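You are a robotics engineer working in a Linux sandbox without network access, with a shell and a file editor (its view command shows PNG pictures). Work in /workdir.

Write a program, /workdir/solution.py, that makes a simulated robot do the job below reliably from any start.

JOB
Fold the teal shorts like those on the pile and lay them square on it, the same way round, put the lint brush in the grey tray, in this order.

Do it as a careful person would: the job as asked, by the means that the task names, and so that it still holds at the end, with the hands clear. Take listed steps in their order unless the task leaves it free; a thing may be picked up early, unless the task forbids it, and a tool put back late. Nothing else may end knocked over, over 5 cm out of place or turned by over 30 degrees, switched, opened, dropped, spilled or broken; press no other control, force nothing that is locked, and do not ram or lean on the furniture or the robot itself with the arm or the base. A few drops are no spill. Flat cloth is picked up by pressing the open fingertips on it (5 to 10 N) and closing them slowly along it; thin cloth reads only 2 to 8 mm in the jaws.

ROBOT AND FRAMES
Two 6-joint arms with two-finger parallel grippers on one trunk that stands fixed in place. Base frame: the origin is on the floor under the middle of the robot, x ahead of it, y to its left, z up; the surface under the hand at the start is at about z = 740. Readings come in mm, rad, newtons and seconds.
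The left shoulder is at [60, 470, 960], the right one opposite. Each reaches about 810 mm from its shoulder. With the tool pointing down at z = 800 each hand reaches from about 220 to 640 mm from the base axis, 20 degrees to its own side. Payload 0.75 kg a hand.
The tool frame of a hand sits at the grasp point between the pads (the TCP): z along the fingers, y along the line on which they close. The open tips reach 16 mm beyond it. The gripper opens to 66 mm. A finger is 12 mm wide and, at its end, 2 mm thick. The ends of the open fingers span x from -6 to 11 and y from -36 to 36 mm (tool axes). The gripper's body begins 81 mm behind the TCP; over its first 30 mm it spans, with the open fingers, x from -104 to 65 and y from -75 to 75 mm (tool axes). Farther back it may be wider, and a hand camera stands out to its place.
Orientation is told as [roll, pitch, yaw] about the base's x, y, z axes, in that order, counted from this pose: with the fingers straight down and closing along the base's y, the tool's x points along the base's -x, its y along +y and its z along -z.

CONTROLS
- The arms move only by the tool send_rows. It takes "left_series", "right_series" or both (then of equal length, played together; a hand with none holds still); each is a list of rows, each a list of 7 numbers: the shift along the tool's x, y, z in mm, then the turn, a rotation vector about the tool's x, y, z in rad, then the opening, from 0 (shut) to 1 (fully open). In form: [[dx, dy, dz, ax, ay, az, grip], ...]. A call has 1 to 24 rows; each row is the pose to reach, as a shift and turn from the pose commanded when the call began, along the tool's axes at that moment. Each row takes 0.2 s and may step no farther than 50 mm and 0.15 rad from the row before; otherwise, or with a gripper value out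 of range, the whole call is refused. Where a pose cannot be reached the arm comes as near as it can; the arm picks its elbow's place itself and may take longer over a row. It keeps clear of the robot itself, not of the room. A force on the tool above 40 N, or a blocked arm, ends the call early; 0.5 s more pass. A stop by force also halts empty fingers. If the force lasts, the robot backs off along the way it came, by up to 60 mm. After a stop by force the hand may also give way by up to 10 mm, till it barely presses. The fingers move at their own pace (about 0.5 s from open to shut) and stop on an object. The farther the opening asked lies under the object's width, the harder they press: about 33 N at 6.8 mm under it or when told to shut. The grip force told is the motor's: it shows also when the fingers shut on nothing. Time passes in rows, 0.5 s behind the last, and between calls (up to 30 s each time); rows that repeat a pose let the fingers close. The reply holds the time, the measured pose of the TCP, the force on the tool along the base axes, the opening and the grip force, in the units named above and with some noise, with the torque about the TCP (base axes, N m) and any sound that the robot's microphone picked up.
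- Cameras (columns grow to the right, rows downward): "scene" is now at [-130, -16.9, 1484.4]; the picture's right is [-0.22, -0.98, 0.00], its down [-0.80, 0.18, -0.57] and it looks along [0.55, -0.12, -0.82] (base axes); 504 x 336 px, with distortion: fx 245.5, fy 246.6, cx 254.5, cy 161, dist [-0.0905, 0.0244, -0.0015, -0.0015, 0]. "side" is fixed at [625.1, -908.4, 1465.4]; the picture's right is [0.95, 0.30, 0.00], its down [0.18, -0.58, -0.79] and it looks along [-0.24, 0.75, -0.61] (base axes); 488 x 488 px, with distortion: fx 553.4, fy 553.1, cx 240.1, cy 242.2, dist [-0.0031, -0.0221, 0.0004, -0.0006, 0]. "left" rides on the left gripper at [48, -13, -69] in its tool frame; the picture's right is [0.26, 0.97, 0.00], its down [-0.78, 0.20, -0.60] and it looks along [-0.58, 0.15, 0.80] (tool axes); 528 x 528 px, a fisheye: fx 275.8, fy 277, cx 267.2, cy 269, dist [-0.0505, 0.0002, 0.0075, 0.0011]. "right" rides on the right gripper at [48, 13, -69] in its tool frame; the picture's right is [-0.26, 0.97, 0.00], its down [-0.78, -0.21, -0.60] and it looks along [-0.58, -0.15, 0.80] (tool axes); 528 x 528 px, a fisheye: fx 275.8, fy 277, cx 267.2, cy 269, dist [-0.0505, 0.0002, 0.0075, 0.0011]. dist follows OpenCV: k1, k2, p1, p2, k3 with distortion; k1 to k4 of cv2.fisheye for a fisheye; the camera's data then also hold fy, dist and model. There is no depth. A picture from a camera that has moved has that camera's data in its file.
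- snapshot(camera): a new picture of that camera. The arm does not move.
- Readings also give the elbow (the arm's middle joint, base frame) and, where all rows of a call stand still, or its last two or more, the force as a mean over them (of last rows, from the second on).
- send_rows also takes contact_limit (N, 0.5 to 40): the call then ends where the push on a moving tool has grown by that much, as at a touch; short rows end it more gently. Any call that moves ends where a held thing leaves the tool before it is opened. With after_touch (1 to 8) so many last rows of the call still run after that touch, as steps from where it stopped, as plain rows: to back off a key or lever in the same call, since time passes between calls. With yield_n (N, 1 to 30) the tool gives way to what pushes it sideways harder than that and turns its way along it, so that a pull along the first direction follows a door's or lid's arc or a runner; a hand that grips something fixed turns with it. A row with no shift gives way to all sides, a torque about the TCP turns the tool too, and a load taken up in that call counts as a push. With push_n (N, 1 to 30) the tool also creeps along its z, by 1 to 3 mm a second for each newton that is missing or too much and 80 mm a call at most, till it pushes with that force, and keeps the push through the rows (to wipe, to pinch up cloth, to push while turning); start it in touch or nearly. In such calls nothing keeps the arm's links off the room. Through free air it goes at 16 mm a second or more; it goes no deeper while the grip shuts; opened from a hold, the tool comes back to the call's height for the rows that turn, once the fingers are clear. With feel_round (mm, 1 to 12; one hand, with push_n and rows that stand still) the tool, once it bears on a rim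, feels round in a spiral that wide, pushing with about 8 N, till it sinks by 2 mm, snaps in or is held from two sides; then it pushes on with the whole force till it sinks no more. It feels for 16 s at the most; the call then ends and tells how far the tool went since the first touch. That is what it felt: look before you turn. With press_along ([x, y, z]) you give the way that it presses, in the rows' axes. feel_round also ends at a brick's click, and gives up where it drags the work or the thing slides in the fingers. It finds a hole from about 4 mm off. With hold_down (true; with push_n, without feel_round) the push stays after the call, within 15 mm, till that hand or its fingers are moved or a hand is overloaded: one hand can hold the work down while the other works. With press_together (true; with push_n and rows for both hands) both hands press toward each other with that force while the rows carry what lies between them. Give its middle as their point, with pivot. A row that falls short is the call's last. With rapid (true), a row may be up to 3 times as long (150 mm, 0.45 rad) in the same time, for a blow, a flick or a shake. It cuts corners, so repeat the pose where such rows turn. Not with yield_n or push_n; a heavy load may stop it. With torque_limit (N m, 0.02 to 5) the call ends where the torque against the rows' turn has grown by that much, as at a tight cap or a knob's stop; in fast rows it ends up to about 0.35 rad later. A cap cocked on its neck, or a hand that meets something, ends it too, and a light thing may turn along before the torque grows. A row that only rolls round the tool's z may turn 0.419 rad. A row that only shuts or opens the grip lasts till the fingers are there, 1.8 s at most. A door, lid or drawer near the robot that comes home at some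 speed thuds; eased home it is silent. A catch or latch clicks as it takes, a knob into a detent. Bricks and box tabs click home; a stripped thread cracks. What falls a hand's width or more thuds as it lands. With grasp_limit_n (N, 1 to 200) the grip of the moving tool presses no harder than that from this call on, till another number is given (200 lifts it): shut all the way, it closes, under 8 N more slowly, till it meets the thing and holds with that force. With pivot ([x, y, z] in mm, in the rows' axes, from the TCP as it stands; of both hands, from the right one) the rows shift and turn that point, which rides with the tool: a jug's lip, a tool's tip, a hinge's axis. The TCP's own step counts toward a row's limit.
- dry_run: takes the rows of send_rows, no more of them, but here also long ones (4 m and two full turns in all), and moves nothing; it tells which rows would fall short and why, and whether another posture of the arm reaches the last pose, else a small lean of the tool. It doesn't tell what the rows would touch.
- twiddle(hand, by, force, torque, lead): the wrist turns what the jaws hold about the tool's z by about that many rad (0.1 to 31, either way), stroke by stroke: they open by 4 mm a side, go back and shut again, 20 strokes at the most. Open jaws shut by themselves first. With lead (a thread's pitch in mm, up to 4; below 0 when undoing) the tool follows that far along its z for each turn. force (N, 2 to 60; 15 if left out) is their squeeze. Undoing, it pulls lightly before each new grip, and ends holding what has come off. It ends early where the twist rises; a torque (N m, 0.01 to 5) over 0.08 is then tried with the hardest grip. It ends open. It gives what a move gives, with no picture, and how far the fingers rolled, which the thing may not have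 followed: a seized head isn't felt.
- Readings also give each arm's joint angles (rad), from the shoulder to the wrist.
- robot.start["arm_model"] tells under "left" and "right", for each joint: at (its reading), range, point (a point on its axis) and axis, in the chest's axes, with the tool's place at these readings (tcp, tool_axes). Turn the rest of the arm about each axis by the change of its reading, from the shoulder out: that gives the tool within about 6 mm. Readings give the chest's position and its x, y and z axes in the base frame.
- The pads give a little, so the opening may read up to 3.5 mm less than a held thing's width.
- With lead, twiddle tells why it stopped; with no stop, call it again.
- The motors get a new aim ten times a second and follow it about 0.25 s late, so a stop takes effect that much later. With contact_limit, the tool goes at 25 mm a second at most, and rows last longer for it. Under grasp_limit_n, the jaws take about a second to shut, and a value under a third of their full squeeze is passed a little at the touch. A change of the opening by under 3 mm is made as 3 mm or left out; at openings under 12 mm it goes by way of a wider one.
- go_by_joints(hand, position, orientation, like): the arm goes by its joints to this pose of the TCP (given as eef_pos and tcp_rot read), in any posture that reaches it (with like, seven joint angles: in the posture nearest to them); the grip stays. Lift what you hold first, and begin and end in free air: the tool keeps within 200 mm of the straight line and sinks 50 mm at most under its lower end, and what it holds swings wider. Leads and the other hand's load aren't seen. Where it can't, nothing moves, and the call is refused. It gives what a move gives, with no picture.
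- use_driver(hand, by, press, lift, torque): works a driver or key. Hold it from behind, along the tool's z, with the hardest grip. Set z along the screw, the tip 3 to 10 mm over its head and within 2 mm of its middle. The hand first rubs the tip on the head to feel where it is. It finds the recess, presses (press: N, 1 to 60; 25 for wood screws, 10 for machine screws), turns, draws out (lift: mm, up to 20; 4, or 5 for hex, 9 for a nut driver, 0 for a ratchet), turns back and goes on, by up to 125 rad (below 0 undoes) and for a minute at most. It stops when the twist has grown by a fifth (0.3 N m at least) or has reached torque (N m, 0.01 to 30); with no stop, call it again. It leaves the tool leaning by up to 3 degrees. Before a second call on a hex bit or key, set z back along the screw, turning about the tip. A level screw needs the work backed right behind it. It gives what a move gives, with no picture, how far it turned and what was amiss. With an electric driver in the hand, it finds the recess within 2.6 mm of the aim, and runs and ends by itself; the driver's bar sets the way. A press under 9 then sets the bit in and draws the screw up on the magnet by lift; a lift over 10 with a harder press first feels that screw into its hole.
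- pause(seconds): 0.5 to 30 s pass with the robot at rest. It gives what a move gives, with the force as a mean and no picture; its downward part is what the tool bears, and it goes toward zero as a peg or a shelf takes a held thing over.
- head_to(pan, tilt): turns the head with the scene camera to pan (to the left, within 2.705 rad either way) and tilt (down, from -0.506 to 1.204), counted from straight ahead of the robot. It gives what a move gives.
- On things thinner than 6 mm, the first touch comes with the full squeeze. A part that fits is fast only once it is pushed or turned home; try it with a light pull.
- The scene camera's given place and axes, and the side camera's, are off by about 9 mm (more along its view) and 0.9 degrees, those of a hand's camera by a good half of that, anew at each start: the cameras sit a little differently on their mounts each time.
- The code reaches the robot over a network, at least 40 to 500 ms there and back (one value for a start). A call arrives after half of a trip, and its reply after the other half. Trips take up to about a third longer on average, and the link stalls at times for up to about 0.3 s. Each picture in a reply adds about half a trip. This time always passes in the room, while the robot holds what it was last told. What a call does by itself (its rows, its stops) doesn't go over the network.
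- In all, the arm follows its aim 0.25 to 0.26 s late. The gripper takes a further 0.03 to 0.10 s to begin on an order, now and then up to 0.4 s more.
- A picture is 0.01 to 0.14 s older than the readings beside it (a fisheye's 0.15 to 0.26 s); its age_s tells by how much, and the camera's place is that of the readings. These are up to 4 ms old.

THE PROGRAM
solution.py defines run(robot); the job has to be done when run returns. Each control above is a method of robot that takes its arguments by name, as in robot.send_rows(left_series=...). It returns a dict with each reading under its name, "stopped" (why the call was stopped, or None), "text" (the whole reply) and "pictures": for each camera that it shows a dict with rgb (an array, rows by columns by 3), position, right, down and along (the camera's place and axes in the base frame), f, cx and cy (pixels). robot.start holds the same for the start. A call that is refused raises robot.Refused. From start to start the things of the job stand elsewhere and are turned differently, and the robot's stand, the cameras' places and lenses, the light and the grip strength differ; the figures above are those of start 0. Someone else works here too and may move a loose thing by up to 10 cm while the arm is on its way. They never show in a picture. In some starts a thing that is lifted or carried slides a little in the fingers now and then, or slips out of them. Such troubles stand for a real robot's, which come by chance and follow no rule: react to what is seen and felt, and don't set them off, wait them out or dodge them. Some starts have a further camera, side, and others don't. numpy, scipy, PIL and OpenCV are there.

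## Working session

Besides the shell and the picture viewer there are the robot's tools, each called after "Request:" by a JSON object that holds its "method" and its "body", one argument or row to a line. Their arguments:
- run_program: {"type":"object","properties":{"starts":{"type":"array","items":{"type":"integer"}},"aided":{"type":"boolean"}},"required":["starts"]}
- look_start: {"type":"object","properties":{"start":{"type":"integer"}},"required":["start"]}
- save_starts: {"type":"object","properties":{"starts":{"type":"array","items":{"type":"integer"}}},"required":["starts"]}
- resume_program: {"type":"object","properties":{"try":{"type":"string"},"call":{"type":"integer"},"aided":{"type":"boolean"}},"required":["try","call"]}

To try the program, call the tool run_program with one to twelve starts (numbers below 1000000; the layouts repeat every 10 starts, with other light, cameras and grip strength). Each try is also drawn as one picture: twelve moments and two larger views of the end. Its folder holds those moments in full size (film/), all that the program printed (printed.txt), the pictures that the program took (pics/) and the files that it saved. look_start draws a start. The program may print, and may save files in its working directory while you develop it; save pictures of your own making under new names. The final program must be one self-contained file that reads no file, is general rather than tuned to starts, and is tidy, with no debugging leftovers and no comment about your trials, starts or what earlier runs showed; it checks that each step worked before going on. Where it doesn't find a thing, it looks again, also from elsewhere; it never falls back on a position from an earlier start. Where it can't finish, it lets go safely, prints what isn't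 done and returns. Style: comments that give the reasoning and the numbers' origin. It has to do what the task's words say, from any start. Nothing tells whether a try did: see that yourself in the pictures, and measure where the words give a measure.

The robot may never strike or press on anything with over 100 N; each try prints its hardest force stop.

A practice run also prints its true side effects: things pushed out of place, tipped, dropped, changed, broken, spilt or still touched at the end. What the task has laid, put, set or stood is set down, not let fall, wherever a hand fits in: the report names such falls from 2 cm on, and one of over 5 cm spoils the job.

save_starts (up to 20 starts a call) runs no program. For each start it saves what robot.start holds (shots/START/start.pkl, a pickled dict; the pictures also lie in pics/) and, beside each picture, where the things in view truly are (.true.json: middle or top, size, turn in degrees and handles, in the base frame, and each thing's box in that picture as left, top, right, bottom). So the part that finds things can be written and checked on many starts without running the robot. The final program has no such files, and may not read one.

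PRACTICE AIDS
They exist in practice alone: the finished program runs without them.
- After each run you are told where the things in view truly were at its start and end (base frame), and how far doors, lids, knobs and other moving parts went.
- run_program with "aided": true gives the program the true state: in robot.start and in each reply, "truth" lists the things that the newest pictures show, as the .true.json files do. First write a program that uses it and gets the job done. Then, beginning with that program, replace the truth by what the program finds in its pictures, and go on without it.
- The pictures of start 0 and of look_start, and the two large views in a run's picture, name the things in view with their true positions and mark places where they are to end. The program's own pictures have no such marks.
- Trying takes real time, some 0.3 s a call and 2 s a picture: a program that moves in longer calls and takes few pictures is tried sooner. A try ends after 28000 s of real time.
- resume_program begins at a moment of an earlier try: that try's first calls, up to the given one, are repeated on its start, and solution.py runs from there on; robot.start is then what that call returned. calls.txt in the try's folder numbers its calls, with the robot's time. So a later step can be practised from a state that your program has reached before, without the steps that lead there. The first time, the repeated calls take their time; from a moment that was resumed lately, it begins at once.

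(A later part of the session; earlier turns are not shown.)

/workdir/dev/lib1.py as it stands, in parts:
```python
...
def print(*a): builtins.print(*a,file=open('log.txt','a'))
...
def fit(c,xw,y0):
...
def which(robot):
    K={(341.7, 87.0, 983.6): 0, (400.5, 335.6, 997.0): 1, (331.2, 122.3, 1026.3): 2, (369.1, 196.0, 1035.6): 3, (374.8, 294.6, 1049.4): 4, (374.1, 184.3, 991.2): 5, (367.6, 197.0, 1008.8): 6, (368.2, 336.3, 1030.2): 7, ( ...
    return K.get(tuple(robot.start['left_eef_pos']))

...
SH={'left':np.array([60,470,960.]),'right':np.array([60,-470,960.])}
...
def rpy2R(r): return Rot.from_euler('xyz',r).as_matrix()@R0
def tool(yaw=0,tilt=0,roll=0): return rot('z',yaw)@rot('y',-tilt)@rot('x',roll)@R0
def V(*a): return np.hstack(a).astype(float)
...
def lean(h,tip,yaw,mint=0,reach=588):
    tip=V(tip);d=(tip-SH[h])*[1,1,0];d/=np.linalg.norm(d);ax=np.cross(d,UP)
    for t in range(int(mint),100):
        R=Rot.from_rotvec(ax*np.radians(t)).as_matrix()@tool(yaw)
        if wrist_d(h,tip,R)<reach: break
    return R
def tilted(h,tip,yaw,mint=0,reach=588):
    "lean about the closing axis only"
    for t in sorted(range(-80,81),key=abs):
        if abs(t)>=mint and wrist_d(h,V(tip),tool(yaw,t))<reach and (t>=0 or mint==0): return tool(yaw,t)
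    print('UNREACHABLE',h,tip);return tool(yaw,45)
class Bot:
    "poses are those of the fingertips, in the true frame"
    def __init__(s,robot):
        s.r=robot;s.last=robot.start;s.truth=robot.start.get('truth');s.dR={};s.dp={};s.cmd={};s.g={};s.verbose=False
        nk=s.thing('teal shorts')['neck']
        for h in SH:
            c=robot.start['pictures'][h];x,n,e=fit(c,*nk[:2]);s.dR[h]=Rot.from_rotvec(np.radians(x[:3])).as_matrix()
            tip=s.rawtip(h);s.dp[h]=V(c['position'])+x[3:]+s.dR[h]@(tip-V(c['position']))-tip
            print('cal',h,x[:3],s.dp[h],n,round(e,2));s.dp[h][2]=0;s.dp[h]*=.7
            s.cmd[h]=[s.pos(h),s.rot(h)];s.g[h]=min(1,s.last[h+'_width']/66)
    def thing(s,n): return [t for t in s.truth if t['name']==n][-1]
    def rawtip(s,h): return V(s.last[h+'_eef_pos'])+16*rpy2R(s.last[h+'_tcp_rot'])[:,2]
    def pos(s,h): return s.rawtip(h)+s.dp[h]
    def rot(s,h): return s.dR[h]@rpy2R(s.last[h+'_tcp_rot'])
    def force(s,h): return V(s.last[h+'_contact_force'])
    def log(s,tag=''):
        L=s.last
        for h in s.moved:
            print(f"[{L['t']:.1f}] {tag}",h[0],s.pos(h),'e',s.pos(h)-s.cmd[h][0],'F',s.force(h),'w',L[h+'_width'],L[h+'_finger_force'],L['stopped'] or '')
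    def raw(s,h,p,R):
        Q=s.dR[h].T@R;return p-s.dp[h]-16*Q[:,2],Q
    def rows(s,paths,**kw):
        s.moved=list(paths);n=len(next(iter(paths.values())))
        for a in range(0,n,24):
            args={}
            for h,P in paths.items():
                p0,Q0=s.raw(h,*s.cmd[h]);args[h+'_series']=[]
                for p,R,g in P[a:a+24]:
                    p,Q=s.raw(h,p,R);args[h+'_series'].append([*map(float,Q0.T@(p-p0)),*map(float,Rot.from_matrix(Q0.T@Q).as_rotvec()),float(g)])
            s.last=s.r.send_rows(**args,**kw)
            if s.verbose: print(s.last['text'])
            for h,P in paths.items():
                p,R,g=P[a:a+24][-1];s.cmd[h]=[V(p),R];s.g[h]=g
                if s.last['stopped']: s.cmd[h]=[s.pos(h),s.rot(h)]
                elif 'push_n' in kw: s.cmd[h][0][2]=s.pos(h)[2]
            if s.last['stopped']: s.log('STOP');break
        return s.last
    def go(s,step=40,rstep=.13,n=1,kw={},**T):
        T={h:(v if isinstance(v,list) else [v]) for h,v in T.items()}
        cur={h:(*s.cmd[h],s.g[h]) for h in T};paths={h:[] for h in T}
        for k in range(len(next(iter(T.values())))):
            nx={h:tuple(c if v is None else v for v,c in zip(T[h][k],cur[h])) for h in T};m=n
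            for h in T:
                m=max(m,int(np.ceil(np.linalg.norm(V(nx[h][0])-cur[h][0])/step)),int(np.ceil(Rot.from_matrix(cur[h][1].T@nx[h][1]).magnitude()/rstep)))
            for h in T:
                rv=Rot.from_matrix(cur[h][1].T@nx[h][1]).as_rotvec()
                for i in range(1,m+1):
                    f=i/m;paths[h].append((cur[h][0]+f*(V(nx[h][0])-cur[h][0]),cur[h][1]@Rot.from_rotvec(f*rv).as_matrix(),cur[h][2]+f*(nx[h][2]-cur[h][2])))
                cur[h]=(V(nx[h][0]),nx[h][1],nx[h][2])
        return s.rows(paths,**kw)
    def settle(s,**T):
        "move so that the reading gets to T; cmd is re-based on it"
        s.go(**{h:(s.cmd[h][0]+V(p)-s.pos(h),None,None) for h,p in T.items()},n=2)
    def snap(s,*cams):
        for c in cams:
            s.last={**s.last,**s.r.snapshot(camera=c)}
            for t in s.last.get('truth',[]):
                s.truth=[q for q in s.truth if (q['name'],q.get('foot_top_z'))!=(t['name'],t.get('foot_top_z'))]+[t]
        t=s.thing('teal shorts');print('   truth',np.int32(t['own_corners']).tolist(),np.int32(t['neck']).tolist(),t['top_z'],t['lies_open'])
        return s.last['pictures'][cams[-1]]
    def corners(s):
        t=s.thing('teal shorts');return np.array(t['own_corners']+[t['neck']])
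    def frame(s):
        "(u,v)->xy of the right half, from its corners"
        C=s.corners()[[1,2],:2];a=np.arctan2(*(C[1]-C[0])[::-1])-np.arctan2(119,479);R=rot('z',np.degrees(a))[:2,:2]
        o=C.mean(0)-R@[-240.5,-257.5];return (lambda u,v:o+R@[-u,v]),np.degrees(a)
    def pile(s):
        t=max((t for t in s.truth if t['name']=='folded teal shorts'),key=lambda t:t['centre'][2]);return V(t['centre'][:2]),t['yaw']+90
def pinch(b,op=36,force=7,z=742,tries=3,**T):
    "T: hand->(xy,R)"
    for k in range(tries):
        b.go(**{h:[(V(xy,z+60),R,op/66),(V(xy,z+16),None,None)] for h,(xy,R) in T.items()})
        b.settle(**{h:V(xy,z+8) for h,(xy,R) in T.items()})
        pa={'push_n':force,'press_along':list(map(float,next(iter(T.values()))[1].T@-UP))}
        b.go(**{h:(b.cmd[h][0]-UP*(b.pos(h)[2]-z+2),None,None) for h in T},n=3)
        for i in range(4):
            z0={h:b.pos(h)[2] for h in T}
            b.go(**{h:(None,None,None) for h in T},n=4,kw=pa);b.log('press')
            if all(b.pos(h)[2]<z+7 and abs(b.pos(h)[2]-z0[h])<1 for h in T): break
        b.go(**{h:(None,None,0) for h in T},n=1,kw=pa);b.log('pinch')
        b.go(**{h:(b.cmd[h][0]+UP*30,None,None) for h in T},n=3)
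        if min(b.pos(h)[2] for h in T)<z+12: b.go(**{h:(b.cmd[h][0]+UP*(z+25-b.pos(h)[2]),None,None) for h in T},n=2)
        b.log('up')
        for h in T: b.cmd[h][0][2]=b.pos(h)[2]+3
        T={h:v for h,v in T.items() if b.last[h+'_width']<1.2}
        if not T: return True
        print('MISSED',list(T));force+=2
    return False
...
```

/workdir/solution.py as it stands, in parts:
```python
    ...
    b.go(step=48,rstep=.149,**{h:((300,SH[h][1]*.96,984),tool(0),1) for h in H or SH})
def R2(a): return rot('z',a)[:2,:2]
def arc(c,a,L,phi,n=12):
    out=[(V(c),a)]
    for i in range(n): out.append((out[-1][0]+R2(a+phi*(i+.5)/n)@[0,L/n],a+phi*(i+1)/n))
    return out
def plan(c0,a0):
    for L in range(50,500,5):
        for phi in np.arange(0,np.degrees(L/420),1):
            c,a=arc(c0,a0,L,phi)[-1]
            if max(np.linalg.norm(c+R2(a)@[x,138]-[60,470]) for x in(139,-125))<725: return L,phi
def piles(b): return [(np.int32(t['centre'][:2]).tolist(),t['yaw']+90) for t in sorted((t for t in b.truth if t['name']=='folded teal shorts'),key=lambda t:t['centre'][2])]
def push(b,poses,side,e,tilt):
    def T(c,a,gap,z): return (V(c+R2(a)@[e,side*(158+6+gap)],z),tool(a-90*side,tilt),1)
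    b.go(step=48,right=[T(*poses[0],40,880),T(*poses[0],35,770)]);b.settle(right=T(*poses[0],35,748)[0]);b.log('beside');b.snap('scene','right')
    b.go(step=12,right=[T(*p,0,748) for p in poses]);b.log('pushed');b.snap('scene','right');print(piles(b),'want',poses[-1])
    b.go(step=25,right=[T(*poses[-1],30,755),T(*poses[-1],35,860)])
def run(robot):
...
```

```bash
cd /workdir; python3 - <<'E'
s=open('dev/lib1.py').read()
head=s[:s.index('class Bot:')]
head+='''class Bot:
    "poses are those of the fingertips, in the true frame; every call starts from the reading"
    def __init__(s,robot):
        s.r=robot;s.last=robot.start;s.truth=robot.start.get('truth');s.dR={};s.dp={};s.g={};s.verbose=False;s.aim={};s.shots=[]
        nk=s.thing('teal shorts')['neck']
        for h in SH:
            c=robot.start['pictures'][h];x,n,e=fit(c,*nk[:2]);s.dR[h]=Rot.from_rotvec(np.radians(x[:3])).as_matrix()
            tip=s.rawtip(h);s.dp[h]=V(c['position'])+x[3:]+s.dR[h]@(tip-V(c['position']))-tip
            print('cal',h,x[:3],s.dp[h],n,round(e,2));s.dp[h][2]=0;s.dp[h]*=.7
            s.g[h]=min(1,s.last[h+'_width']/66)
    def thing(s,n): return [t for t in s.truth if t['name']==n][-1]
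    def rawtip(s,h): return V(s.last[h+'_eef_pos'])+16*rpy2R(s.last[h+'_tcp_rot'])[:,2]
    def pos(s,h): return s.rawtip(h)+s.dp[h]
    def rot(s,h): return s.dR[h]@rpy2R(s.last[h+'_tcp_rot'])
    def force(s,h): return V(s.last[h+'_contact_force'])
    def log(s,tag=''):
        L=s.last
        for h in s.moved:
            print(f"[{L['t']:.1f}] {tag}",h[0],s.pos(h),'e',s.pos(h)-s.aim[h],'F',s.force(h),'w',L[h+'_width'],L[h+'_finger_force'],(L['stopped'] or '')[:70])
    def raw(s,h,p,R):
        Q=s.dR[h].T@R;return p-s.dp[h]-16*Q[:,2],Q
    def rows(s,paths,**kw):
        s.moved=list(paths);n=len(next(iter(paths.values())));base={h:(s.pos(h),s.rot(h)) for h in paths}
        for a in range(0,n,24):
            args={}
            for h,P in paths.items():
                p0,Q0=s.raw(h,*base[h]);args[h+'_series']=[]
                for p,R,g in P[a:a+24]:
                    base[h]=(p,R);s.aim[h]=p;s.g[h]=g
                    p,Q=s.raw(h,p,R);args[h+'_series'].append([*map(float,Q0.T@(p-p0)),*map(float,Rot.from_matrix(Q0.T@Q).as_rotvec()),float(g)])
            s.last=s.r.send_rows(**args,**kw)
            if s.verbose or max(np.linalg.norm(s.pos(h)-s.aim[h]) for h in paths)>35: print(s.last['text'][:400].replace('\\n',' '))
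            if s.last['stopped']: s.log('STOP');break
        return s.last
    def go(s,step=40,rstep=.13,n=1,kw={},**T):
        T={h:(v if isinstance(v,list) else [v]) for h,v in T.items()}
        cur={h:(s.pos(h),s.rot(h),s.g[h]) for h in T};paths={h:[] for h in T}
        for k in range(len(next(iter(T.values())))):
            nx={h:tuple(c if v is None else v for v,c in zip(T[h][k],cur[h])) for h in T};m=n
            for h in T:
                m=max(m,int(np.ceil(np.linalg.norm(V(nx[h][0])-cur[h][0])/step)),int(np.ceil(Rot.from_matrix(cur[h][1].T@nx[h][1]).magnitude()/rstep)))
            for h in T:
                rv=Rot.from_matrix(cur[h][1].T@nx[h][1]).as_rotvec()
                for i in range(1,m+1):
                    f=i/m;paths[h].append((cur[h][0]+f*(V(nx[h][0])-cur[h][0]),cur[h][1]@Rot.from_rotvec(f*rv).as_matrix(),cur[h][2]+f*(nx[h][2]-cur[h][2])))
                cur[h]=(V(nx[h][0]),nx[h][1],nx[h][2])
        return s.rows(paths,**kw)
    def by(s,d,H,**k): return s.go(**k,**{h:(s.pos(h)+d,None,None) for h in H})
    def snap(s,*cams,quiet=False):
        for c in cams:
            s.last={**s.last,**s.r.snapshot(camera=c)}
            seen=s.last.get('truth',[]);names={t['name'] for t in seen}
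            s.truth=[q for q in s.truth if q['name'] not in names]+seen
            s.shots.append((c,{k:v for k,v in s.last['pictures'][c].items() if k!='rgb'},{k:v for k,v in s.last.items() if k not in('pictures','text')}))
        pickle.dump(s.shots,open('shots.pkl','wb'))
        t=s.thing('teal shorts')
        if not quiet: print('   truth',np.int32(t['own_corners']).tolist(),np.int32(t['neck']).tolist(),t['top_z'],t['lies_open'])
        return s.last['pictures'][cams[-1]]
'''
head+=s[s.index('    def corners(s):'):s.index('def pinch(')]
head+='''def R2(a): return rot('z',a)[:2,:2]
def piles(b): return [(np.int32(t['centre'][:2]).tolist(),t['yaw']+90) for t in sorted((t for t in b.truth if t['name']=='folded teal shorts'),key=lambda t:t['centre'][2])]
def park(b,*H):
    b.go(step=48,rstep=.149,**{h:((300,SH[h][1]*.96,984),tool(0),1) for h in H or SH})
def down(b,h,force): return {'push_n':force,'press_along':list(map(float,b.rot(h).T@-UP))}
def touch(b,op,force,z,**T):
    b.go(**{h:[(V(xy,z+60),R,op/66),(V(xy,z+16),None,None)] for h,(xy,R) in T.items()})
    b.go(n=2,**{h:(V(xy,z+8),R,None) for h,(xy,R) in T.items()})
    pa=down(b,next(iter(T)),force)
    b.go(**{h:(V(b.pos(h)[:2],z-2),None,None) for h in T},n=3)
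    for i in range(4):
        z0={h:b.pos(h)[2] for h in T}
        b.go(**{h:(None,None,None) for h in T},n=4,kw=pa)
        if all(b.pos(h)[2]<z+7 and abs(b.pos(h)[2]-z0[h])<1 for h in T): break
    b.log('press');return pa
'''
open('dev/lib2.py','w').write(head)
E
cat > dev/e9.py <<'E'
def run(robot):
    b=Bot(robot);key=which(robot)
    robot.head_to(pan=0,tilt=0.9);F,a=b.frame();xh=F(480,0)[0];y0=F(0,0)[1]
    park(b);b.snap('scene')
    # calibration poses
    for l,r in [(((300,y0+280,930),0,0),((330,y0-330,930),60,0)),(((420,y0+200,950),-90,10),((430,y0-300,950),90,10)),(((520,y0+120,1000),-90,30),((560,y0-330,1000),90,20)),(((400,y0+40,900),0,30),((330,y0-400,980),0,0)),(((330,y0+330,980),-45,0),((440,y0-100,900),0,35)),(((500,y0+300,950),0,5),((330,y0-60,920),60,25))]:
        b.go(step=48,rstep=.149,**{h:(p,lean(h,p,yw,t),1) for h,(p,yw,t) in(('left',l),('right',r))});b.log('cal');b.snap('left','right',quiet=True)
    park(b);b.snap('scene')
    VAR=[('A',36,7,1,None),('B',36,7,1,30),('C',36,7,6,None),('D',36,7,6,30),('E',50,7,1,None),('F',36,4,1,None)]
    spots=[((455,290,0),(455,-285,0)),((280,245,-90),(280,-250,90)),((400,110,-90),(370,-220,90)),((280,60,-90),(190,-215,90)),((360,210,0),(400,-90,90)),((180,200,-90),(290,-120,90))]
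    for i,(l,r) in enumerate(spots):
        name,op,f,n,gl=VAR[(i+key)%6];F,a=b.frame();T={}
        for h,(u,v,yw) in(('left',l),('right',r)):
            p=F(u,v);T[h]=(p,tool(0,-12) if yw==0 and u>440 else tilted(h,V(p,742),yw))
        for TT in ([T] if i<2 else [{h:T[h]} for h in T]):
            pa=touch(b,op,f,742,**TT);t0=b.last['t']
            b.go(n=n,kw={**pa,'grasp_limit_n':gl or 200},**{h:(None,None,0) for h in TT});L1=b.last
            if i==0: print(L1['text'][:300])
            b.by(UP*25,TT,n=3);b.go(n=2,**{h:(V(b.pos(h)[:2],772),None,None) for h in TT});L2=b.last
            b.go(n=3,kw={'grasp_limit_n':35},**{h:(None,None,0) for h in TT});L3=b.last
            for h in TT: print('PINCH',name,i,h,round(L1['t']-t0,1),*[(L[h+'_width'],L[h+'_finger_force']) for L in(L1,L2,L3)])
            b.by(-UP*15,TT,n=2);b.go(kw={'grasp_limit_n':200},**{h:(None,None,.6) for h in TT})
            b.go(step=45,**{h:[(b.pos(h)+UP*70,None,None),(b.pos(h)+UP*110+(0,np.sign(SH[h][1])*(120 if i>0 else 0),0),None,None)] for h in TT})
        b.snap('scene')
    park(b);b.snap('scene');print(piles(b))
    f=(4,8,14)[key%3]
    for d,off in(((-.3,-1),(-20,-60)),((.3,1),(0,70))):
        pc,pa=b.pile();p=pc+off;R=tilted('right',V(p,772),90)
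        kw=touch(b,66,f,772,right=(p,R));b.snap('right',quiet=True)
        b.go(step=10,kw=kw,right=(b.pos('right')+V(d,0)*70,None,None));b.log('dragged')
        b.by(UP*120,['right']);b.snap('right','scene');print('PILE',f,piles(b))
    park(b,'right');F,a=b.frame();p=F(250,230);kw=touch(b,50,f,742,left=(p,tilted('left',V(p,742),-90)))
    b.go(step=10,kw=kw,left=(b.pos('left')+(0,50,0),None,None));b.log('dragged');b.by(UP*120,['left']);b.snap('scene')
E
cat dev/lib2.py dev/e9.py > solution.py; python3 -c "import ast;ast.parse(open('solution.py').read())"
```

```text
(no output)
```

Request:
{"method": "run_program", "body": {
  "starts": [0,1,2,3,4,5,6,7,8,9,10,11],
  "aided": true
}}

```text
start 0: the program ran to its end; ended at 269 s after 168 calls; force stops 0; side effects: none; picture: runs/011_start0/film.png
truly, at the start (base frame, mm): teal shorts middle [503.0, -40.0, 743.0], its own corners (two of the hem, then the upper outer ends) [[265.0, 277.0, 746.0], [265.0, -357.0, 746.0], [744.0, -239.0, 747.0], [744.0, 154.0, 751.0]], the middle of its top edge [745.0, -40.0, 742.0], 100% lying open; lint brush middle [282.0, -457.0, 751.0], turned -87.0 degrees; spare tray top [545.0, 351.0, 744.0], turned -80.0 degrees; grey tray middle [545.0, 351.0, 754.0], turned -80.0 degrees
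truly, at the end (base frame, mm): teal shorts middle [439.0, -5.0, 743.0], its own corners (two of the hem, then the upper outer ends) [[216.0, 306.0, 747.0], [216.0, -321.0, 744.0], [661.0, -206.0, 752.0], [678.0, 179.0, 755.0]], the middle of its top edge [677.0, -13.0, 742.0], 96% lying open; lint brush middle [282.0, -457.0, 751.0], turned -87.0 degrees; spare tray top [545.0, 351.0, 744.0], turned -80.0 degrees; grey tray middle [545.0, 351.0, 754.0], turned -80.0 degrees; folded teal shorts middle [596.0, -538.0, 764.0], turned -82.0 degrees; folded teal shorts middle [588.0, -533.0, 748.0], turned -85.0 degrees

start 1: the program ran to its end; ended at 299 s after 169 calls; force stops 0; side effects: none; picture: runs/011_start1/film.png
truly, at the start (base frame, mm): teal shorts middle [453.0, 110.0, 743.0], its own corners (two of the hem, then the upper outer ends) [[215.0, 427.0, 746.0], [215.0, -207.0, 746.0], [695.0, -88.0, 747.0], [694.0, 305.0, 751.0]], the middle of its top edge [695.0, 110.0, 742.0], 100% lying open; lint brush middle [264.0, -344.0, 751.0], turned -124.0 degrees; spare tray top [380.0, 541.0, 744.0], turned -61.0 degrees; grey tray middle [380.0, 541.0, 754.0], turned -61.0 degrees
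truly, at the end (base frame, mm): teal shorts middle [418.0, 130.0, 743.0], its own corners (two of the hem, then the upper outer ends) [[215.0, 456.0, 751.0], [188.0, -177.0, 747.0], [625.0, -84.0, 753.0], [668.0, 297.0, 757.0]], the middle of its top edge [656.0, 108.0, 742.0], 96% lying open; lint brush middle [264.0, -344.0, 751.0], turned -124.0 degrees; spare tray top [380.0, 541.0, 744.0], turned -61.0 degrees; grey tray middle [380.0, 541.0, 754.0], turned -61.0 degrees; folded teal shorts middle [545.0, -374.0, 764.0], turned -86.0 degrees; folded teal shorts middle [538.0, -369.0, 748.0], turned -89.0 degrees

start 2: the program ran to its end; ended at 283 s after 169 calls; force stops 0; side effects: none; picture: runs/011_start2/film.png
truly, at the start (base frame, mm): teal shorts middle [453.0, 10.0, 743.0], its own corners (two of the hem, then the upper outer ends) [[215.0, 327.0, 746.0], [215.0, -307.0, 746.0], [695.0, -188.0, 747.0], [694.0, 205.0, 751.0]], the middle of its top edge [695.0, 10.0, 742.0], 100% lying open; lint brush middle [245.0, -437.0, 751.0], turned -101.0 degrees; spare tray top [333.0, 407.0, 744.0], turned -78.0 degrees; grey tray middle [333.0, 407.0, 754.0], turned -78.0 degrees
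truly, at the end (base frame, mm): teal shorts middle [417.0, 37.0, 743.0], its own corners (two of the hem, then the upper outer ends) [[194.0, 338.0, 742.0], [210.0, -286.0, 744.0], [639.0, -168.0, 746.0], [656.0, 222.0, 753.0]], the middle of its top edge [653.0, 28.0, 742.0], 96% lying open; lint brush middle [245.0, -437.0, 751.0], turned -101.0 degrees; spare tray top [333.0, 407.0, 744.0], turned -78.0 degrees; grey tray middle [333.0, 407.0, 754.0], turned -78.0 degrees; folded teal shorts middle [474.0, -492.0, 764.0], turned -81.0 degrees; folded teal shorts middle [466.0, -486.0, 748.0], turned -84.0 degrees

start 3: the program ran to its end; ended at 240 s after 169 calls; force stops 0; side effects: none; picture: runs/011_start3/film.png
truly, at the start (base frame, mm): teal shorts middle [503.0, 60.0, 743.0], its own corners (two of the hem, then the upper outer ends) [[265.0, 377.0, 746.0], [265.0, -257.0, 746.0], [745.0, -138.0, 747.0], [744.0, 255.0, 751.0]], the middle of its top edge [745.0, 60.0, 742.0], 100% lying open; lint brush middle [298.0, -362.0, 751.0], turned -84.0 degrees; spare tray top [609.0, 457.0, 744.0], turned -57.0 degrees
truly, at the end (base frame, mm): teal shorts middle [458.0, 79.0, 743.0], its own corners (two of the hem, then the upper outer ends) [[243.0, 391.0, 754.0], [235.0, -234.0, 742.0], [675.0, -127.0, 749.0], [698.0, 261.0, 754.0]], the middle of its top edge [693.0, 69.0, 742.0], 95% lying open; lint brush middle [298.0, -362.0, 751.0], turned -84.0 degrees; spare tray top [609.0, 457.0, 744.0], turned -57.0 degrees; grey tray middle [609.0, 457.0, 754.0], turned -57.0 degrees; folded teal shorts middle [624.0, -455.0, 764.0], turned -83.0 degrees; folded teal shorts middle [617.0, -449.0, 748.0], turned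 -85.0 degrees

start 4: the program ran to its end; ended at 241 s after 169 calls; force stops 0; side effects: none; picture: runs/011_start4/film.png
truly, at the start (base frame, mm): teal shorts middle [453.0, 110.0, 743.0], its own corners (two of the hem, then the upper outer ends) [[215.0, 427.0, 746.0], [215.0, -207.0, 746.0], [694.0, -89.0, 747.0], [694.0, 304.0, 751.0]], the middle of its top edge [695.0, 110.0, 742.0], 100% lying open; lint brush middle [282.0, -419.0, 751.0], turned -90.0 degrees; spare tray top [467.0, 529.0, 744.0], turned -90.0 degrees; grey tray middle [467.0, 529.0, 754.0], turned -90.0 degrees
truly, at the end (base frame, mm): teal shorts middle [400.0, 128.0, 743.0], its own corners (two of the hem, then the upper outer ends) [[187.0, 451.0, 742.0], [186.0, -191.0, 750.0], [613.0, -85.0, 746.0], [644.0, 308.0, 751.0]], the middle of its top edge [633.0, 113.0, 742.0], 95% lying open; lint brush middle [282.0, -419.0, 751.0], turned -90.0 degrees; spare tray top [467.0, 529.0, 744.0], turned -90.0 degrees; grey tray middle [467.0, 529.0, 754.0], turned -90.0 degrees; folded teal shorts middle [579.0, -411.0, 764.0], turned -83.0 degrees; folded teal shorts middle [572.0, -406.0, 748.0], turned -86.0 degrees

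start 5: the program ran to its end; ended at 243 s after 169 calls; force stops 0; side effects: none; picture: runs/011_start5/film.png
truly, at the start (base frame, mm): teal shorts middle [503.0, 60.0, 743.0], its own corners (two of the hem, then the upper outer ends) [[265.0, 377.0, 746.0], [265.0, -257.0, 746.0], [744.0, -139.0, 747.0], [744.0, 254.0, 751.0]], the middle of its top edge [745.0, 60.0, 742.0], 100% lying open; lint brush middle [354.0, -441.0, 751.0], turned -128.0 degrees; spare tray top [560.0, 508.0, 744.0], turned -60.0 degrees; grey tray middle [560.0, 508.0, 754.0], turned -60.0 degrees
truly, at the end (base frame, mm): teal shorts middle [473.0, 76.0, 743.0], its own corners (two of the hem, then the upper outer ends) [[257.0, 410.0, 744.0], [260.0, -242.0, 750.0], [684.0, -135.0, 749.0], [721.0, 253.0, 751.0]], the middle of its top edge [707.0, 60.0, 742.0], 96% lying open; lint brush middle [354.0, -441.0, 751.0], turned -128.0 degrees; spare tray top [560.0, 508.0, 744.0], turned -60.0 degrees; grey tray middle [560.0, 508.0, 754.0], turned -60.0 degrees; folded teal shorts middle [636.0, -474.0, 764.0], turned -81.0 degrees; folded teal shorts middle [628.0, -469.0, 748.0], turned -83.0 degrees

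start 6: the program ran to its end; ended at 232 s after 167 calls; force stops 0; side effects: none; picture: runs/011_start6/film.png
truly, at the start (base frame, mm): teal shorts middle [453.0, 60.0, 743.0], its own corners (two of the hem, then the upper outer ends) [[215.0, 377.0, 746.0], [215.0, -257.0, 746.0], [694.0, -139.0, 747.0], [694.0, 254.0, 751.0]], the middle of its top edge [695.0, 60.0, 742.0], 100% lying open; lint brush middle [250.0, -435.0, 751.0], turned -86.0 degrees; spare tray top [540.0, 489.0, 744.0], turned -68.0 degrees; grey tray middle [540.0, 489.0, 754.0], turned -68.0 degrees; folded teal shorts middle [500.0, -438.0, 764.0], turned -95.0 degrees
truly, at the end (base frame, mm): teal shorts middle [406.0, 94.0, 743.0], its own corners (two of the hem, then the upper outer ends) [[195.0, 417.0, 742.0], [186.0, -226.0, 743.0], [628.0, -104.0, 754.0], [644.0, 279.0, 755.0]], the middle of its top edge [643.0, 88.0, 742.0], 96% lying open; lint brush middle [250.0, -435.0, 751.0], turned -86.0 degrees; spare tray top [540.0, 489.0, 744.0], turned -68.0 degrees; grey tray middle [540.0, 489.0, 754.0], turned -68.0 degrees; folded teal shorts middle [505.0, -435.0, 764.0], turned -97.0 degrees; folded teal shorts middle [500.0, -429.0, 748.0], turned -100.0 degrees

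start 7: the program ran to its end; ended at 249 s after 169 calls; force stops 0; side effects: none; picture: runs/011_start7/film.png
truly, at the start (base frame, mm): teal shorts middle [503.0, 110.0, 743.0], its own corners (two of the hem, then the upper outer ends) [[265.0, 427.0, 746.0], [265.0, -207.0, 746.0], [744.0, -89.0, 747.0], [744.0, 304.0, 751.0]], the middle of its top edge [745.0, 110.0, 742.0], 100% lying open; lint brush middle [387.0, -326.0, 751.0], turned -112.0 degrees; spare tray top [441.0, 556.0, 744.0], turned -104.0 degrees; grey tray middle [441.0, 556.0, 754.0], turned -104.0 degrees
truly, at the end (base frame, mm): teal shorts middle [472.0, 130.0, 743.0], its own corners (two of the hem, then the upper outer ends) [[256.0, 457.0, 744.0], [264.0, -186.0, 751.0], [682.0, -79.0, 748.0], [714.0, 309.0, 754.0]], the middle of its top edge [705.0, 116.0, 742.0], 95% lying open; lint brush middle [387.0, -326.0, 751.0], turned -112.0 degrees; spare tray top [441.0, 556.0, 744.0], turned -104.0 degrees; grey tray middle [441.0, 556.0, 754.0], turned -104.0 degrees; folded teal shorts middle [634.0, -395.0, 764.0], turned -90.0 degrees; folded teal shorts middle [630.0, -386.0, 748.0], turned -93.0 degrees

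start 8: the program ran to its end; ended at 297 s after 169 calls; force stops 0; side effects: none; picture: runs/011_start8/film.png
truly, at the start (base frame, mm): teal shorts middle [453.0, 110.0, 743.0], its own corners (two of the hem, then the upper outer ends) [[215.0, 427.0, 746.0], [215.0, -207.0, 746.0], [695.0, -88.0, 747.0], [694.0, 305.0, 751.0]], the middle of its top edge [695.0, 110.0, 742.0], 100% lying open; lint brush middle [285.0, -400.0, 751.0], turned -69.0 degrees; spare tray top [408.0, 530.0, 744.0], turned -116.0 degrees; grey tray middle [408.0, 530.0, 754.0], turned -116.0 degrees
truly, at the end (base frame, mm): teal shorts middle [417.0, 135.0, 743.0], its own corners (two of the hem, then the upper outer ends) [[215.0, 460.0, 753.0], [184.0, -169.0, 745.0], [626.0, -76.0, 752.0], [665.0, 303.0, 757.0]], the middle of its top edge [655.0, 115.0, 742.0], 96% lying open; lint brush middle [285.0, -400.0, 751.0], turned -69.0 degrees; spare tray top [408.0, 530.0, 744.0], turned -116.0 degrees; grey tray middle [408.0, 530.0, 754.0], turned -116.0 degrees; folded teal shorts middle [583.0, -375.0, 764.0], turned -100.0 degrees; folded teal shorts middle [578.0, -369.0, 748.0], turned -103.0 degrees

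start 9: the program ran to its end; ended at 236 s after 169 calls; force stops 0; side effects: none; picture: runs/011_start9/film.png
truly, at the start (base frame, mm): teal shorts middle [453.0, 10.0, 743.0], its own corners (two of the hem, then the upper outer ends) [[215.0, 327.0, 746.0], [215.0, -307.0, 746.0], [694.0, -189.0, 747.0], [694.0, 204.0, 751.0]], the middle of its top edge [695.0, 10.0, 742.0], 100% lying open; lint brush middle [284.0, -496.0, 751.0], turned -77.0 degrees; spare tray top [377.0, 450.0, 744.0], turned -90.0 degrees; grey tray middle [377.0, 450.0, 754.0], turned -90.0 degrees
truly, at the end (base frame, mm): teal shorts middle [427.0, 32.0, 743.0], its own corners (two of the hem, then the upper outer ends) [[208.0, 348.0, 743.0], [216.0, -293.0, 745.0], [644.0, -176.0, 746.0], [669.0, 215.0, 753.0]], the middle of its top edge [660.0, 22.0, 742.0], 95% lying open; lint brush middle [284.0, -496.0, 751.0], turned -77.0 degrees; spare tray top [377.0, 450.0, 744.0], turned -90.0 degrees; grey tray middle [377.0, 450.0, 754.0], turned -90.0 degrees; folded teal shorts middle [587.0, -494.0, 764.0], turned -79.0 degrees; folded teal shorts middle [580.0, -489.0, 748.0], turned -81.0 degrees

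start 10: the program ran to its end; ended at 300 s after 169 calls; force stops 0; side effects: none; picture: runs/011_start10/film.png
truly, at the start (base frame, mm): teal shorts middle [503.0, -40.0, 743.0], its own corners (two of the hem, then the upper outer ends) [[265.0, 277.0, 746.0], [265.0, -357.0, 746.0], [744.0, -239.0, 747.0], [744.0, 154.0, 751.0]], the middle of its top edge [745.0, -40.0, 742.0], 100% lying open; lint brush middle [282.0, -457.0, 751.0], turned -87.0 degrees; spare tray top [545.0, 351.0, 744.0], turned -80.0 degrees; grey tray middle [545.0, 351.0, 754.0], turned -80.0 degrees
truly, at the end (base frame, mm): teal shorts middle [458.0, -21.0, 743.0], its own corners (two of the hem, then the upper outer ends) [[234.0, 298.0, 742.0], [247.0, -342.0, 748.0], [677.0, -227.0, 747.0], [698.0, 165.0, 751.0]], the middle of its top edge [691.0, -30.0, 742.0], 96% lying open; lint brush middle [282.0, -457.0, 751.0], turned -87.0 degrees; spare tray top [545.0, 351.0, 744.0], turned -80.0 degrees; grey tray middle [545.0, 351.0, 754.0], turned -80.0 degrees; folded teal shorts middle [593.0, -542.0, 764.0], turned -83.0 degrees; folded teal shorts middle [585.0, -537.0, 748.0], turned -85.0 degrees

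start 11: the program ran to its end; ended at 270 s after 169 calls; force stops 0; side effects: none; picture: runs/011_start11/film.png
truly, at the start (base frame, mm): teal shorts middle [453.0, 110.0, 743.0], its own corners (two of the hem, then the upper outer ends) [[215.0, 427.0, 746.0], [215.0, -207.0, 746.0], [694.0, -89.0, 747.0], [694.0, 304.0, 751.0]], the middle of its top edge [695.0, 110.0, 742.0], 100% lying open; lint brush middle [264.0, -344.0, 751.0], turned -124.0 degrees; spare tray top [380.0, 541.0, 744.0], turned -61.0 degrees; grey tray middle [380.0, 541.0, 754.0], turned -61.0 degrees; folded teal shorts middle [531.0, -381.0, 764.0], turned -85.0 degrees; folded teal shorts middle [524.0, -376.0, 748.0], turned -88.0 degrees
truly, at the end (base frame, mm): teal shorts middle [426.0, 126.0, 744.0], its own corners (two of the hem, then the upper outer ends) [[233.0, 457.0, 746.0], [212.0, -184.0, 745.0], [619.0, -100.0, 747.0], [682.0, 287.0, 751.0]], the middle of its top edge [654.0, 95.0, 742.0], 94% lying open; lint brush middle [264.0, -344.0, 751.0], turned -124.0 degrees; spare tray top [380.0, 541.0, 744.0], turned -61.0 degrees; grey tray middle [380.0, 541.0, 754.0], turned -61.0 degrees; folded teal shorts middle [543.0, -379.0, 764.0], turned -88.0 degrees; folded teal shorts middle [536.0, -374.0, 748.0], turned -91.0 degrees
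```

```bash
cd /workdir; for v in A B C D E F; do echo "== $v"; grep -h "PINCH $v" runs/011_start*/log.txt | sort -k3,4 | awk '{gsub(/[(),]/,""); printf "%s%s %ss %s/%s>%s/%s>%s/%s | ", $3,substr($4,1,1),$5,$6,$7,$8,$9,$10,$11} END{print ""}'; done; for s in 0 1 2 5; do echo == $s; tail -14 runs/011_start$s/log.txt | grep -v truth| cut -c1-170; done
```

```text
== A
0l 1.2s 4.0/33.0>4.0/33.0>4.0/33.2 | 0l 1.8s 3.5/25.3>3.5/24.4>3.5/24.8 | 0r 1.2s 4.4/32.9>4.4/33.0>4.4/32.6 | 0r 1.8s 5.2/20.5>3.8/32.9>3.8/32.6 | 1l 5.6s 0.0/2.9>0.0/0.0>0.0/0.1 | 1l 5.7s 0.0/20.6>0.0/20.4>0.0/20.0 | 1r 5.6s 8.3/26.4>3.0/33.0>3.0/33.1 | 1r 5.7s 1.6/1.7>0.0/21.9>0.0/22.6 | 2l 5.5s 7.6/5.4>7.3/4.5>7.3/4.7 | 2l 5.9s 3.3/3.3>2.3/25.8>2.3/25.5 | 2r 1.6s 4.6/20.1>3.6/33.3>3.6/33.3 | 2r 6.0s 3.6/3.5>2.0/25.8>2.0/26.1 | 3l 5.5s 3.1/9.9>2.7/8.9>2.7/9.9 | 3l 5.6s 6.1/5.7>2.2/32.7>2.2/32.9 | 3r 1.6s 4.5/30.6>4.5/29.7>4.5/30.4 | 3r 5.6s 2.3/8.8>2.3/9.0>2.3/7.9 | 4l 2.1s 8.2/13.3>7.8/13.1>7.8/13.0 | 4l 5.9s 0.0/1.1>0.0/0.1>0.0/0.0 | 4r 5.8s 2.5/10.8>2.5/10.5>2.5/10.2 | 4r 5.8s 7.3/3.7>2.2/19.8>2.2/20.3 | 5l 2.0s 2.2/27.2>2.2/27.4>2.2/27.5 | 5l 5.6s 6.7/2.7>2.2/20.3>2.2/19.7 | 5r 2.0s 2.6/21.8>2.6/21.9>2.6/22.0 | 5r 6.0s 6.3/3.8>2.2/28.6>2.2/28.4 | 
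== B
0l 5.6s 0.0/7.8>0.0/7.8>0.0/7.8 | 0l 6.0s 3.7/4.5>2.2/29.2>2.2/29.1 | 0r 5.6s 2.6/15.5>2.2/15.1>2.2/15.0 | 0r 6.0s 3.0/29.3>3.0/29.4>3.0/28.6 | 1l 5.6s 8.0/6.7>7.8/5.7>7.8/5.8 | 1l 5.8s 6.6/17.5>4.2/32.7>4.2/33.2 | 1r 5.6s 4.2/32.8>4.2/32.4>4.2/33.2 | 1r 5.8s 6.6/7.0>6.6/6.5>6.6/6.9 | 2l 5.6s 6.9/9.1>6.7/7.2>6.7/7.3 | 2l 5.8s 0.0/2.5>0.0/0.1>0.0/0.1 | 2r 1.5s 2.0/28.8>2.0/29.7>2.0/29.2 | 2r 5.5s 8.1/3.1>2.3/21.9>2.3/21.1 | 3l 1.9s 5.3/16.4>5.3/15.8>4.3/26.4 | 3l 5.6s 8.2/5.1>8.2/5.3>8.2/5.4 | 3r 5.5s 7.6/5.2>2.3/28.4>2.3/28.5 | 3r 5.9s 6.9/11.6>6.3/10.4>4.3/26.4 | 4l 5.4s 2.9/28.5>2.9/28.8>2.9/28.2 | 4l 5.6s 8.2/3.0>2.3/16.7>2.3/17.2 | 4r 1.6s 3.8/28.6>3.8/27.6>3.8/28.2 | 4r 2.0s 3.5/23.3>3.1/23.1>3.1/23.2 | 5l 1.7s 2.1/25.2>2.1/25.9>2.1/26.1 | 5l 5.9s 2.5/8.9>2.4/8.9>2.4/9.2 | 5r 1.8s 7.4/19.3>2.5/6.9>2.5/6.6 | 5r 1.9s 6.0/15.7>5.7/14.7>5.4/13.6 | 
== C
0l 3.5s 2.3/26.1>2.1/25.4>2.1/26.1 | 0l 7.8s 6.6/6.7>6.6/7.1>6.6/7.1 | 0r 3.5s 2.3/25.7>2.3/26.4>2.3/26.7 | 0r 7.8s 7.9/5.4>7.6/4.8>7.6/4.3 | 1l 4.1s 0.0/22.9>0.0/22.7>0.0/22.8 | 1l 7.6s 7.7/11.4>6.4/8.5>4.5/22.0 | 1r 4.1s 0.0/22.9>0.0/22.8>0.0/22.6 | 1r 7.6s 7.0/4.6>7.0/3.9>7.0/4.4 | 2l 7.2s 6.6/10.5>6.3/9.5>5.9/9.1 | 2l 7.6s 6.7/8.5>6.3/6.2>6.1/6.3 | 2r 6.8s 7.6/10.0>6.7/8.0>6.5/6.4 | 2r 7.2s 6.6/7.4>6.3/7.2>6.3/7.0 | 3l 7.4s 7.1/10.3>6.9/10.0>6.9/10.2 | 3l 8.2s 6.0/9.1>4.2/29.3>4.2/28.5 | 3r 2.7s 0.0/21.7>0.0/21.9>0.0/22.4 | 3r 3.1s 2.0/28.9>2.0/28.7>2.0/29.0 | 4l 11.3s 4.0/32.5>3.6/33.2>3.6/32.8 | 4l 3.6s 2.3/25.9>2.3/26.3>2.3/25.8 | 4r 3.3s 2.3/25.5>2.0/26.0>2.0/25.8 | 4r 7.5s 6.3/16.4>5.9/15.9>4.0/32.9 | 5l 1.8s 0.0/23.1>0.0/23.6>0.0/23.2 | 5l 7.3s 2.7/5.2>2.7/4.9>2.7/4.5 | 5r 3.0s 2.3/22.7>2.3/22.8>2.3/22.9 | 5r 7.0s 5.4/3.7>3.8/33.1>3.8/33.2 | 
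== D
0l 2.8s 10.9/3.4>0.0/25.8>0.0/26.1 | 0l 7.6s 8.2/13.7>2.0/22.3>2.0/23.5 | 0r 2.8s 11.8/0.0>0.0/25.4>0.0/26.0 | 0r 7.6s 5.9/9.2>4.7/23.6>4.7/22.4 | 1l 7.0s 8.8/5.6>8.4/4.9>8.4/5.5 | 1l 8.0s 8.5/14.6>0.0/20.9>0.0/20.6 | 1r 7.0s 6.9/8.9>6.0/7.6>4.6/20.3 | 1r 8.0s 6.7/7.4>6.2/6.4>6.2/6.3 | 2l 3.5s 2.2/28.6>2.2/29.3>2.2/28.4 | 2l 7.2s 6.4/7.8>6.4/7.3>6.4/7.6 | 2r 3.5s 4.1/29.0>4.1/28.9>4.1/29.3 | 2r 6.9s 5.4/2.9>2.2/22.3>2.2/22.0 | 3l 1.8s 2.1/32.4>2.1/33.0>2.1/33.4 | 3l 4.8s 2.1/33.5>2.1/33.0>2.1/33.2 | 3r 2.4s 2.1/33.2>2.1/32.7>2.1/33.2 | 3r 3.0s 0.0/24.8>0.0/24.7>0.0/25.5 | 4l 2.5s 0.0/23.0>0.0/23.7>0.0/22.2 | 4l 2.9s 0.0/25.5>0.0/25.8>0.0/25.9 | 4r 2.6s 3.9/32.8>3.9/33.0>3.9/33.1 | 4r 2.8s 3.6/29.0>3.6/28.8>3.6/29.2 | 5l 3.0s 2.0/32.3>2.0/32.7>2.0/33.0 | 5l 3.3s 2.0/26.0>2.0/25.9>2.0/26.2 | 5r 3.5s 5.0/32.8>4.6/33.1>4.6/32.7 | 5r 3.9s 4.3/26.1>4.3/26.2>4.3/25.7 | 
== E
0l 2.2s 4.0/32.4>4.0/32.5>4.0/33.1 | 0l 2.2s 8.6/26.1>7.6/24.3>7.6/24.6 | 0r 2.2s 5.0/17.4>5.0/17.0>5.0/17.0 | 0r 2.2s 7.6/29.5>3.6/33.6>3.6/33.0 | 1l 2.4s 8.6/22.6>8.2/20.9>8.2/21.8 | 1l 5.6s 4.5/9.6>4.2/9.4>4.2/9.4 | 1r 2.4s 4.7/15.2>4.7/15.1>4.7/14.7 | 1r 5.6s 3.8/33.1>3.8/33.0>3.8/33.0 | 2l 5.8s 6.6/6.9>6.3/6.8>6.2/6.2 | 2l 5.9s 3.5/4.6>2.8/2.8>2.8/3.6 | 2r 2.1s 5.9/16.7>5.6/16.4>5.6/16.6 | 2r 5.9s 8.1/13.4>4.4/3.4>4.4/3.8 | 3l 1.8s 9.0/22.0>8.6/21.7>8.6/22.2 | 3l 5.8s 2.6/5.5>2.6/5.4>2.6/5.6 | 3r 2.3s 4.2/22.3>4.2/22.3>4.2/22.1 | 3r 6.0s 4.1/6.6>3.7/5.9>3.7/5.4 | 4l 2.1s 8.0/24.6>3.1/33.0>3.1/33.5 | 4l 2.4s 3.6/33.2>3.4/32.7>3.4/32.8 | 4r 5.6s 3.8/13.3>3.8/12.9>3.8/12.6 | 4r 5.8s 3.8/9.6>3.8/10.3>3.8/9.6 | 5l 1.8s 7.6/30.3>6.9/28.6>6.9/28.3 | 5l 2.0s 8.2/20.4>8.0/19.1>8.0/19.4 | 5r 5.6s 4.1/10.4>3.9/8.9>3.9/9.6 | 5r 5.8s 6.2/7.7>4.0/28.7>4.0/29.0 | 
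== F
0l 5.6s 0.7/1.8>0.2/0.0>0.2/0.0 | 0l 5.7s 2.2/20.4>2.2/20.6>2.2/20.5 | 0r 5.6s 3.0/4.6>2.8/4.2>2.8/3.9 | 0r 5.7s 2.8/13.1>2.4/12.3>2.4/12.2 | 1l 1.3s 4.6/33.4>4.6/32.6>4.6/33.4 | 1l 6.0s 5.9/19.4>5.3/17.8>5.0/16.6 | 1r 1.3s 5.6/22.9>5.3/22.4>5.3/22.6 | 1r 6.0s 6.6/11.4>6.3/11.1>6.3/10.7 | 2l 1.0s 2.3/22.8>2.3/23.2>2.3/22.8 | 2l 1.4s 4.8/25.5>4.8/25.5>4.8/25.6 | 2r 1.4s 1.9/32.5>1.9/32.8>1.9/32.6 | 2r 1.6s 5.9/16.2>5.5/15.2>5.5/15.1 | 3l 5.8s 2.8/4.3>2.8/3.9>2.8/3.9 | 3l 5.8s 3.3/3.2>3.0/1.8>3.0/2.0 | 3r 2.1s 5.8/14.7>5.4/13.6>5.1/12.9 | 3r 5.8s 6.7/9.6>6.2/8.7>4.6/26.3 | 4l 1.4s 5.1/22.3>5.1/22.3>4.8/21.8 | 4l 1.7s 2.2/28.7>2.2/29.1>2.2/29.4 | 4r 1.0s 2.2/21.5>2.2/21.7>2.2/22.1 | 4r 1.6s 1.9/28.6>1.9/29.2>1.9/29.0 | 5l 1.8s 2.1/27.3>2.1/27.2>2.1/28.2 | 5l 2.0s 4.2/33.4>4.0/32.3>4.0/32.7 | 5r 1.2s 2.1/33.1>2.1/33.4>2.1/32.8 | 5r 1.5s 2.1/32.9>2.1/33.3>2.1/32.8 | 
== 0
[([577, -535], 7.0), ([584, -539], 10.0)]
[236.2] press r [ 563.3 -601.6  769.5] e [ 0.4 -0.1 -0.8] F [-8.2  1.7  6. ] w 63.7 0.0 
[239.1] dragged r [ 548.3 -659.7  769.2] e [ 6.1 11.9 -0.3] F [-7.7  4.9  6. ] w 64.0 0.3 
PILE 4 [([567, -584], 4.0), ([574, -590], 6.0)]
[249.1] press r [ 577.2 -521.2  768.8] e [ 0.   0.  -0.2] F [-1.9  0.1  6.5] w 64.0 0.1 
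[251.9] dragged r [ 598.  -467.1  768.5] e [ -0.2 -15.8  -0.3] F [-10.6  -3.    7.4] w 65.8 0.0 
PILE 4 [([588, -533], 5.0), ([596, -538], 8.0)]
[265.1] press l [435.7 196.3 742.4] e [0. 0. 0.] F [0.  0.4 7. ] w 49.0 0.3 
[266.9] dragged l [435.2 235.  742.4] e [ -0.5 -11.3   0. ] F [ 6.4 -7.5  9.4] w 49.0 0.4 
== 1
[([524, -376], 2.0), ([531, -381], 5.0)]
[261.4] press r [ 511.2 -441.1  770.3] e [ 0.2  0.  -0.1] F [-6.7 -0.5 10.1] w 65.1 0.0 
[264.4] dragged r [ 500.1 -489.4  768.7] e [10.  21.7 -1.5] F [ 7.7  5.1 10.9] w 65.9 0.1 
PILE 8 [([514, -423], 0.0), ([520, -429], 3.0)]
[275.6] press r [ 522.8 -359.6  770.2] e [ 0.2  0.  -0.3] F [-0.1 -0.6 11.6] w 65.5 0.0 
[278.7] dragged r [ 548.7 -304.4  770.8] e [  4.9 -14.8   0.6] F [-8.3 -5.   7.5] w 65.9 0.1 
PILE 8 [([538, -369], 1.0), ([545, -374], 4.0)]
[293.6] press l [411.5 329.4 742.9] e [-0.2  0.1 -0.1] F [-3.3  1.8 10.4] w 48.1 0.1 
[296.1] dragged l [413.8 370.  743.4] e [ 2.4 -9.3  0.5] F [ 2.5 -4.4 11.5] w 48.1 1.3 
== 2
[([463, -480], 6.0), ([470, -484], 9.0)]
[249.5] press r [ 450.9 -544.8  768.3] e [ 0.2 -0.2  0.2] F [-4.4  1.4 10.7] w 64.8 1.6 
[252.9] dragged r [ 438.7 -601.1  768.6] e [ 8.7 13.6  0.3] F [ 1.4  6.8 16.2] w 65.3 0.0 
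PILE 14 [([448, -538], 6.0), ([455, -544], 9.0)]
[263.0] press r [ 457.7 -474.7  768. ] e [ 0.1 -0.1 -0.1] F [-0.6  0.3 16.3] w 66.0 0.1 
[265.9] dragged r [ 478.4 -428.8  768.2] e [ -0.2 -24.1   0.1] F [-8.7 -8.9 17.4] w 66.0 0.1 
PILE 14 [([466, -486], 6.0), ([474, -492], 9.0)]
[279.2] press l [412.7 233.5 742.1] e [ 1.7 -1.3 -0.6] F [-7.6  5.1 18.6] w 49.7 0.1 
[281.0] dragged l [415.3 265.4 742.5] e [  2.6 -18.1   0.4] F [ 5.  -8.3 17.1] w 49.8 0.1 
== 5
t: 218.8 left_eef_pos: [304.7, 455.1, 1003.2] left_tcp_rot: [0.031, -0.024, -0.087] left_contact_force: [3.7, -0.7, 0.8] left_ft_torque: [0.02, -0.1, -0.01] left_width: 6
[218.8] dragged r [ 608.7 -535.7  767.6] e [10.4 36.1 -0.1] F [ 6.8  6.  16.7] w 65.8 0.1 
t: 220.0 left_eef_pos: [304.6, 455.1, 1003.2] left_tcp_rot: [0.031, -0.024, -0.087] left_contact_force: [4.7, 0.3, -0.8] left_ft_torque: [0.04, -0.12, -0.02] left_width: 
PILE 14 [([618, -480], 8.0), ([625, -485], 11.0)]
[227.2] press r [ 627.3 -415.3  767.6] e [ 0.2  0.  -0.1] F [ 4.   0.7 17.1] w 66.0 0.1 
t: 228.8 left_eef_pos: [304.3, 455.3, 1003.3] left_tcp_rot: [0.031, -0.024, -0.086] left_contact_force: [3.7, -0.6, -0.4] left_ft_torque: [0.05, -0.05, -0.04] left_width:
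[228.8] dragged r [ 641.7 -406.   768.5] e [ -6.5 -60.7   0.9] F [ 4.6 -3.6 15. ] w 66.0 0.1 
t: 229.8 left_eef_pos: [304.3, 455.3, 1003.3] left_tcp_rot: [0.031, -0.024, -0.086] left_contact_force: [2.7, 0.2, -0.8] left_ft_torque: [0.05, -0.05, 0.0] left_width: 63
PILE 14 [([628, -469], 7.0), ([636, -474], 9.0)]
[240.1] press l [469.2 279.9 742.1] e [ 1.4 -0.5 -0.5] F [-3.9  1.2 18.7] w 49.5 1.6 
[241.6] dragged l [470.1 314.7 742.7] e [  0.8 -15.3   0.6] F [ 4.8 -7.5 14.4] w 49.0 0.0 
```

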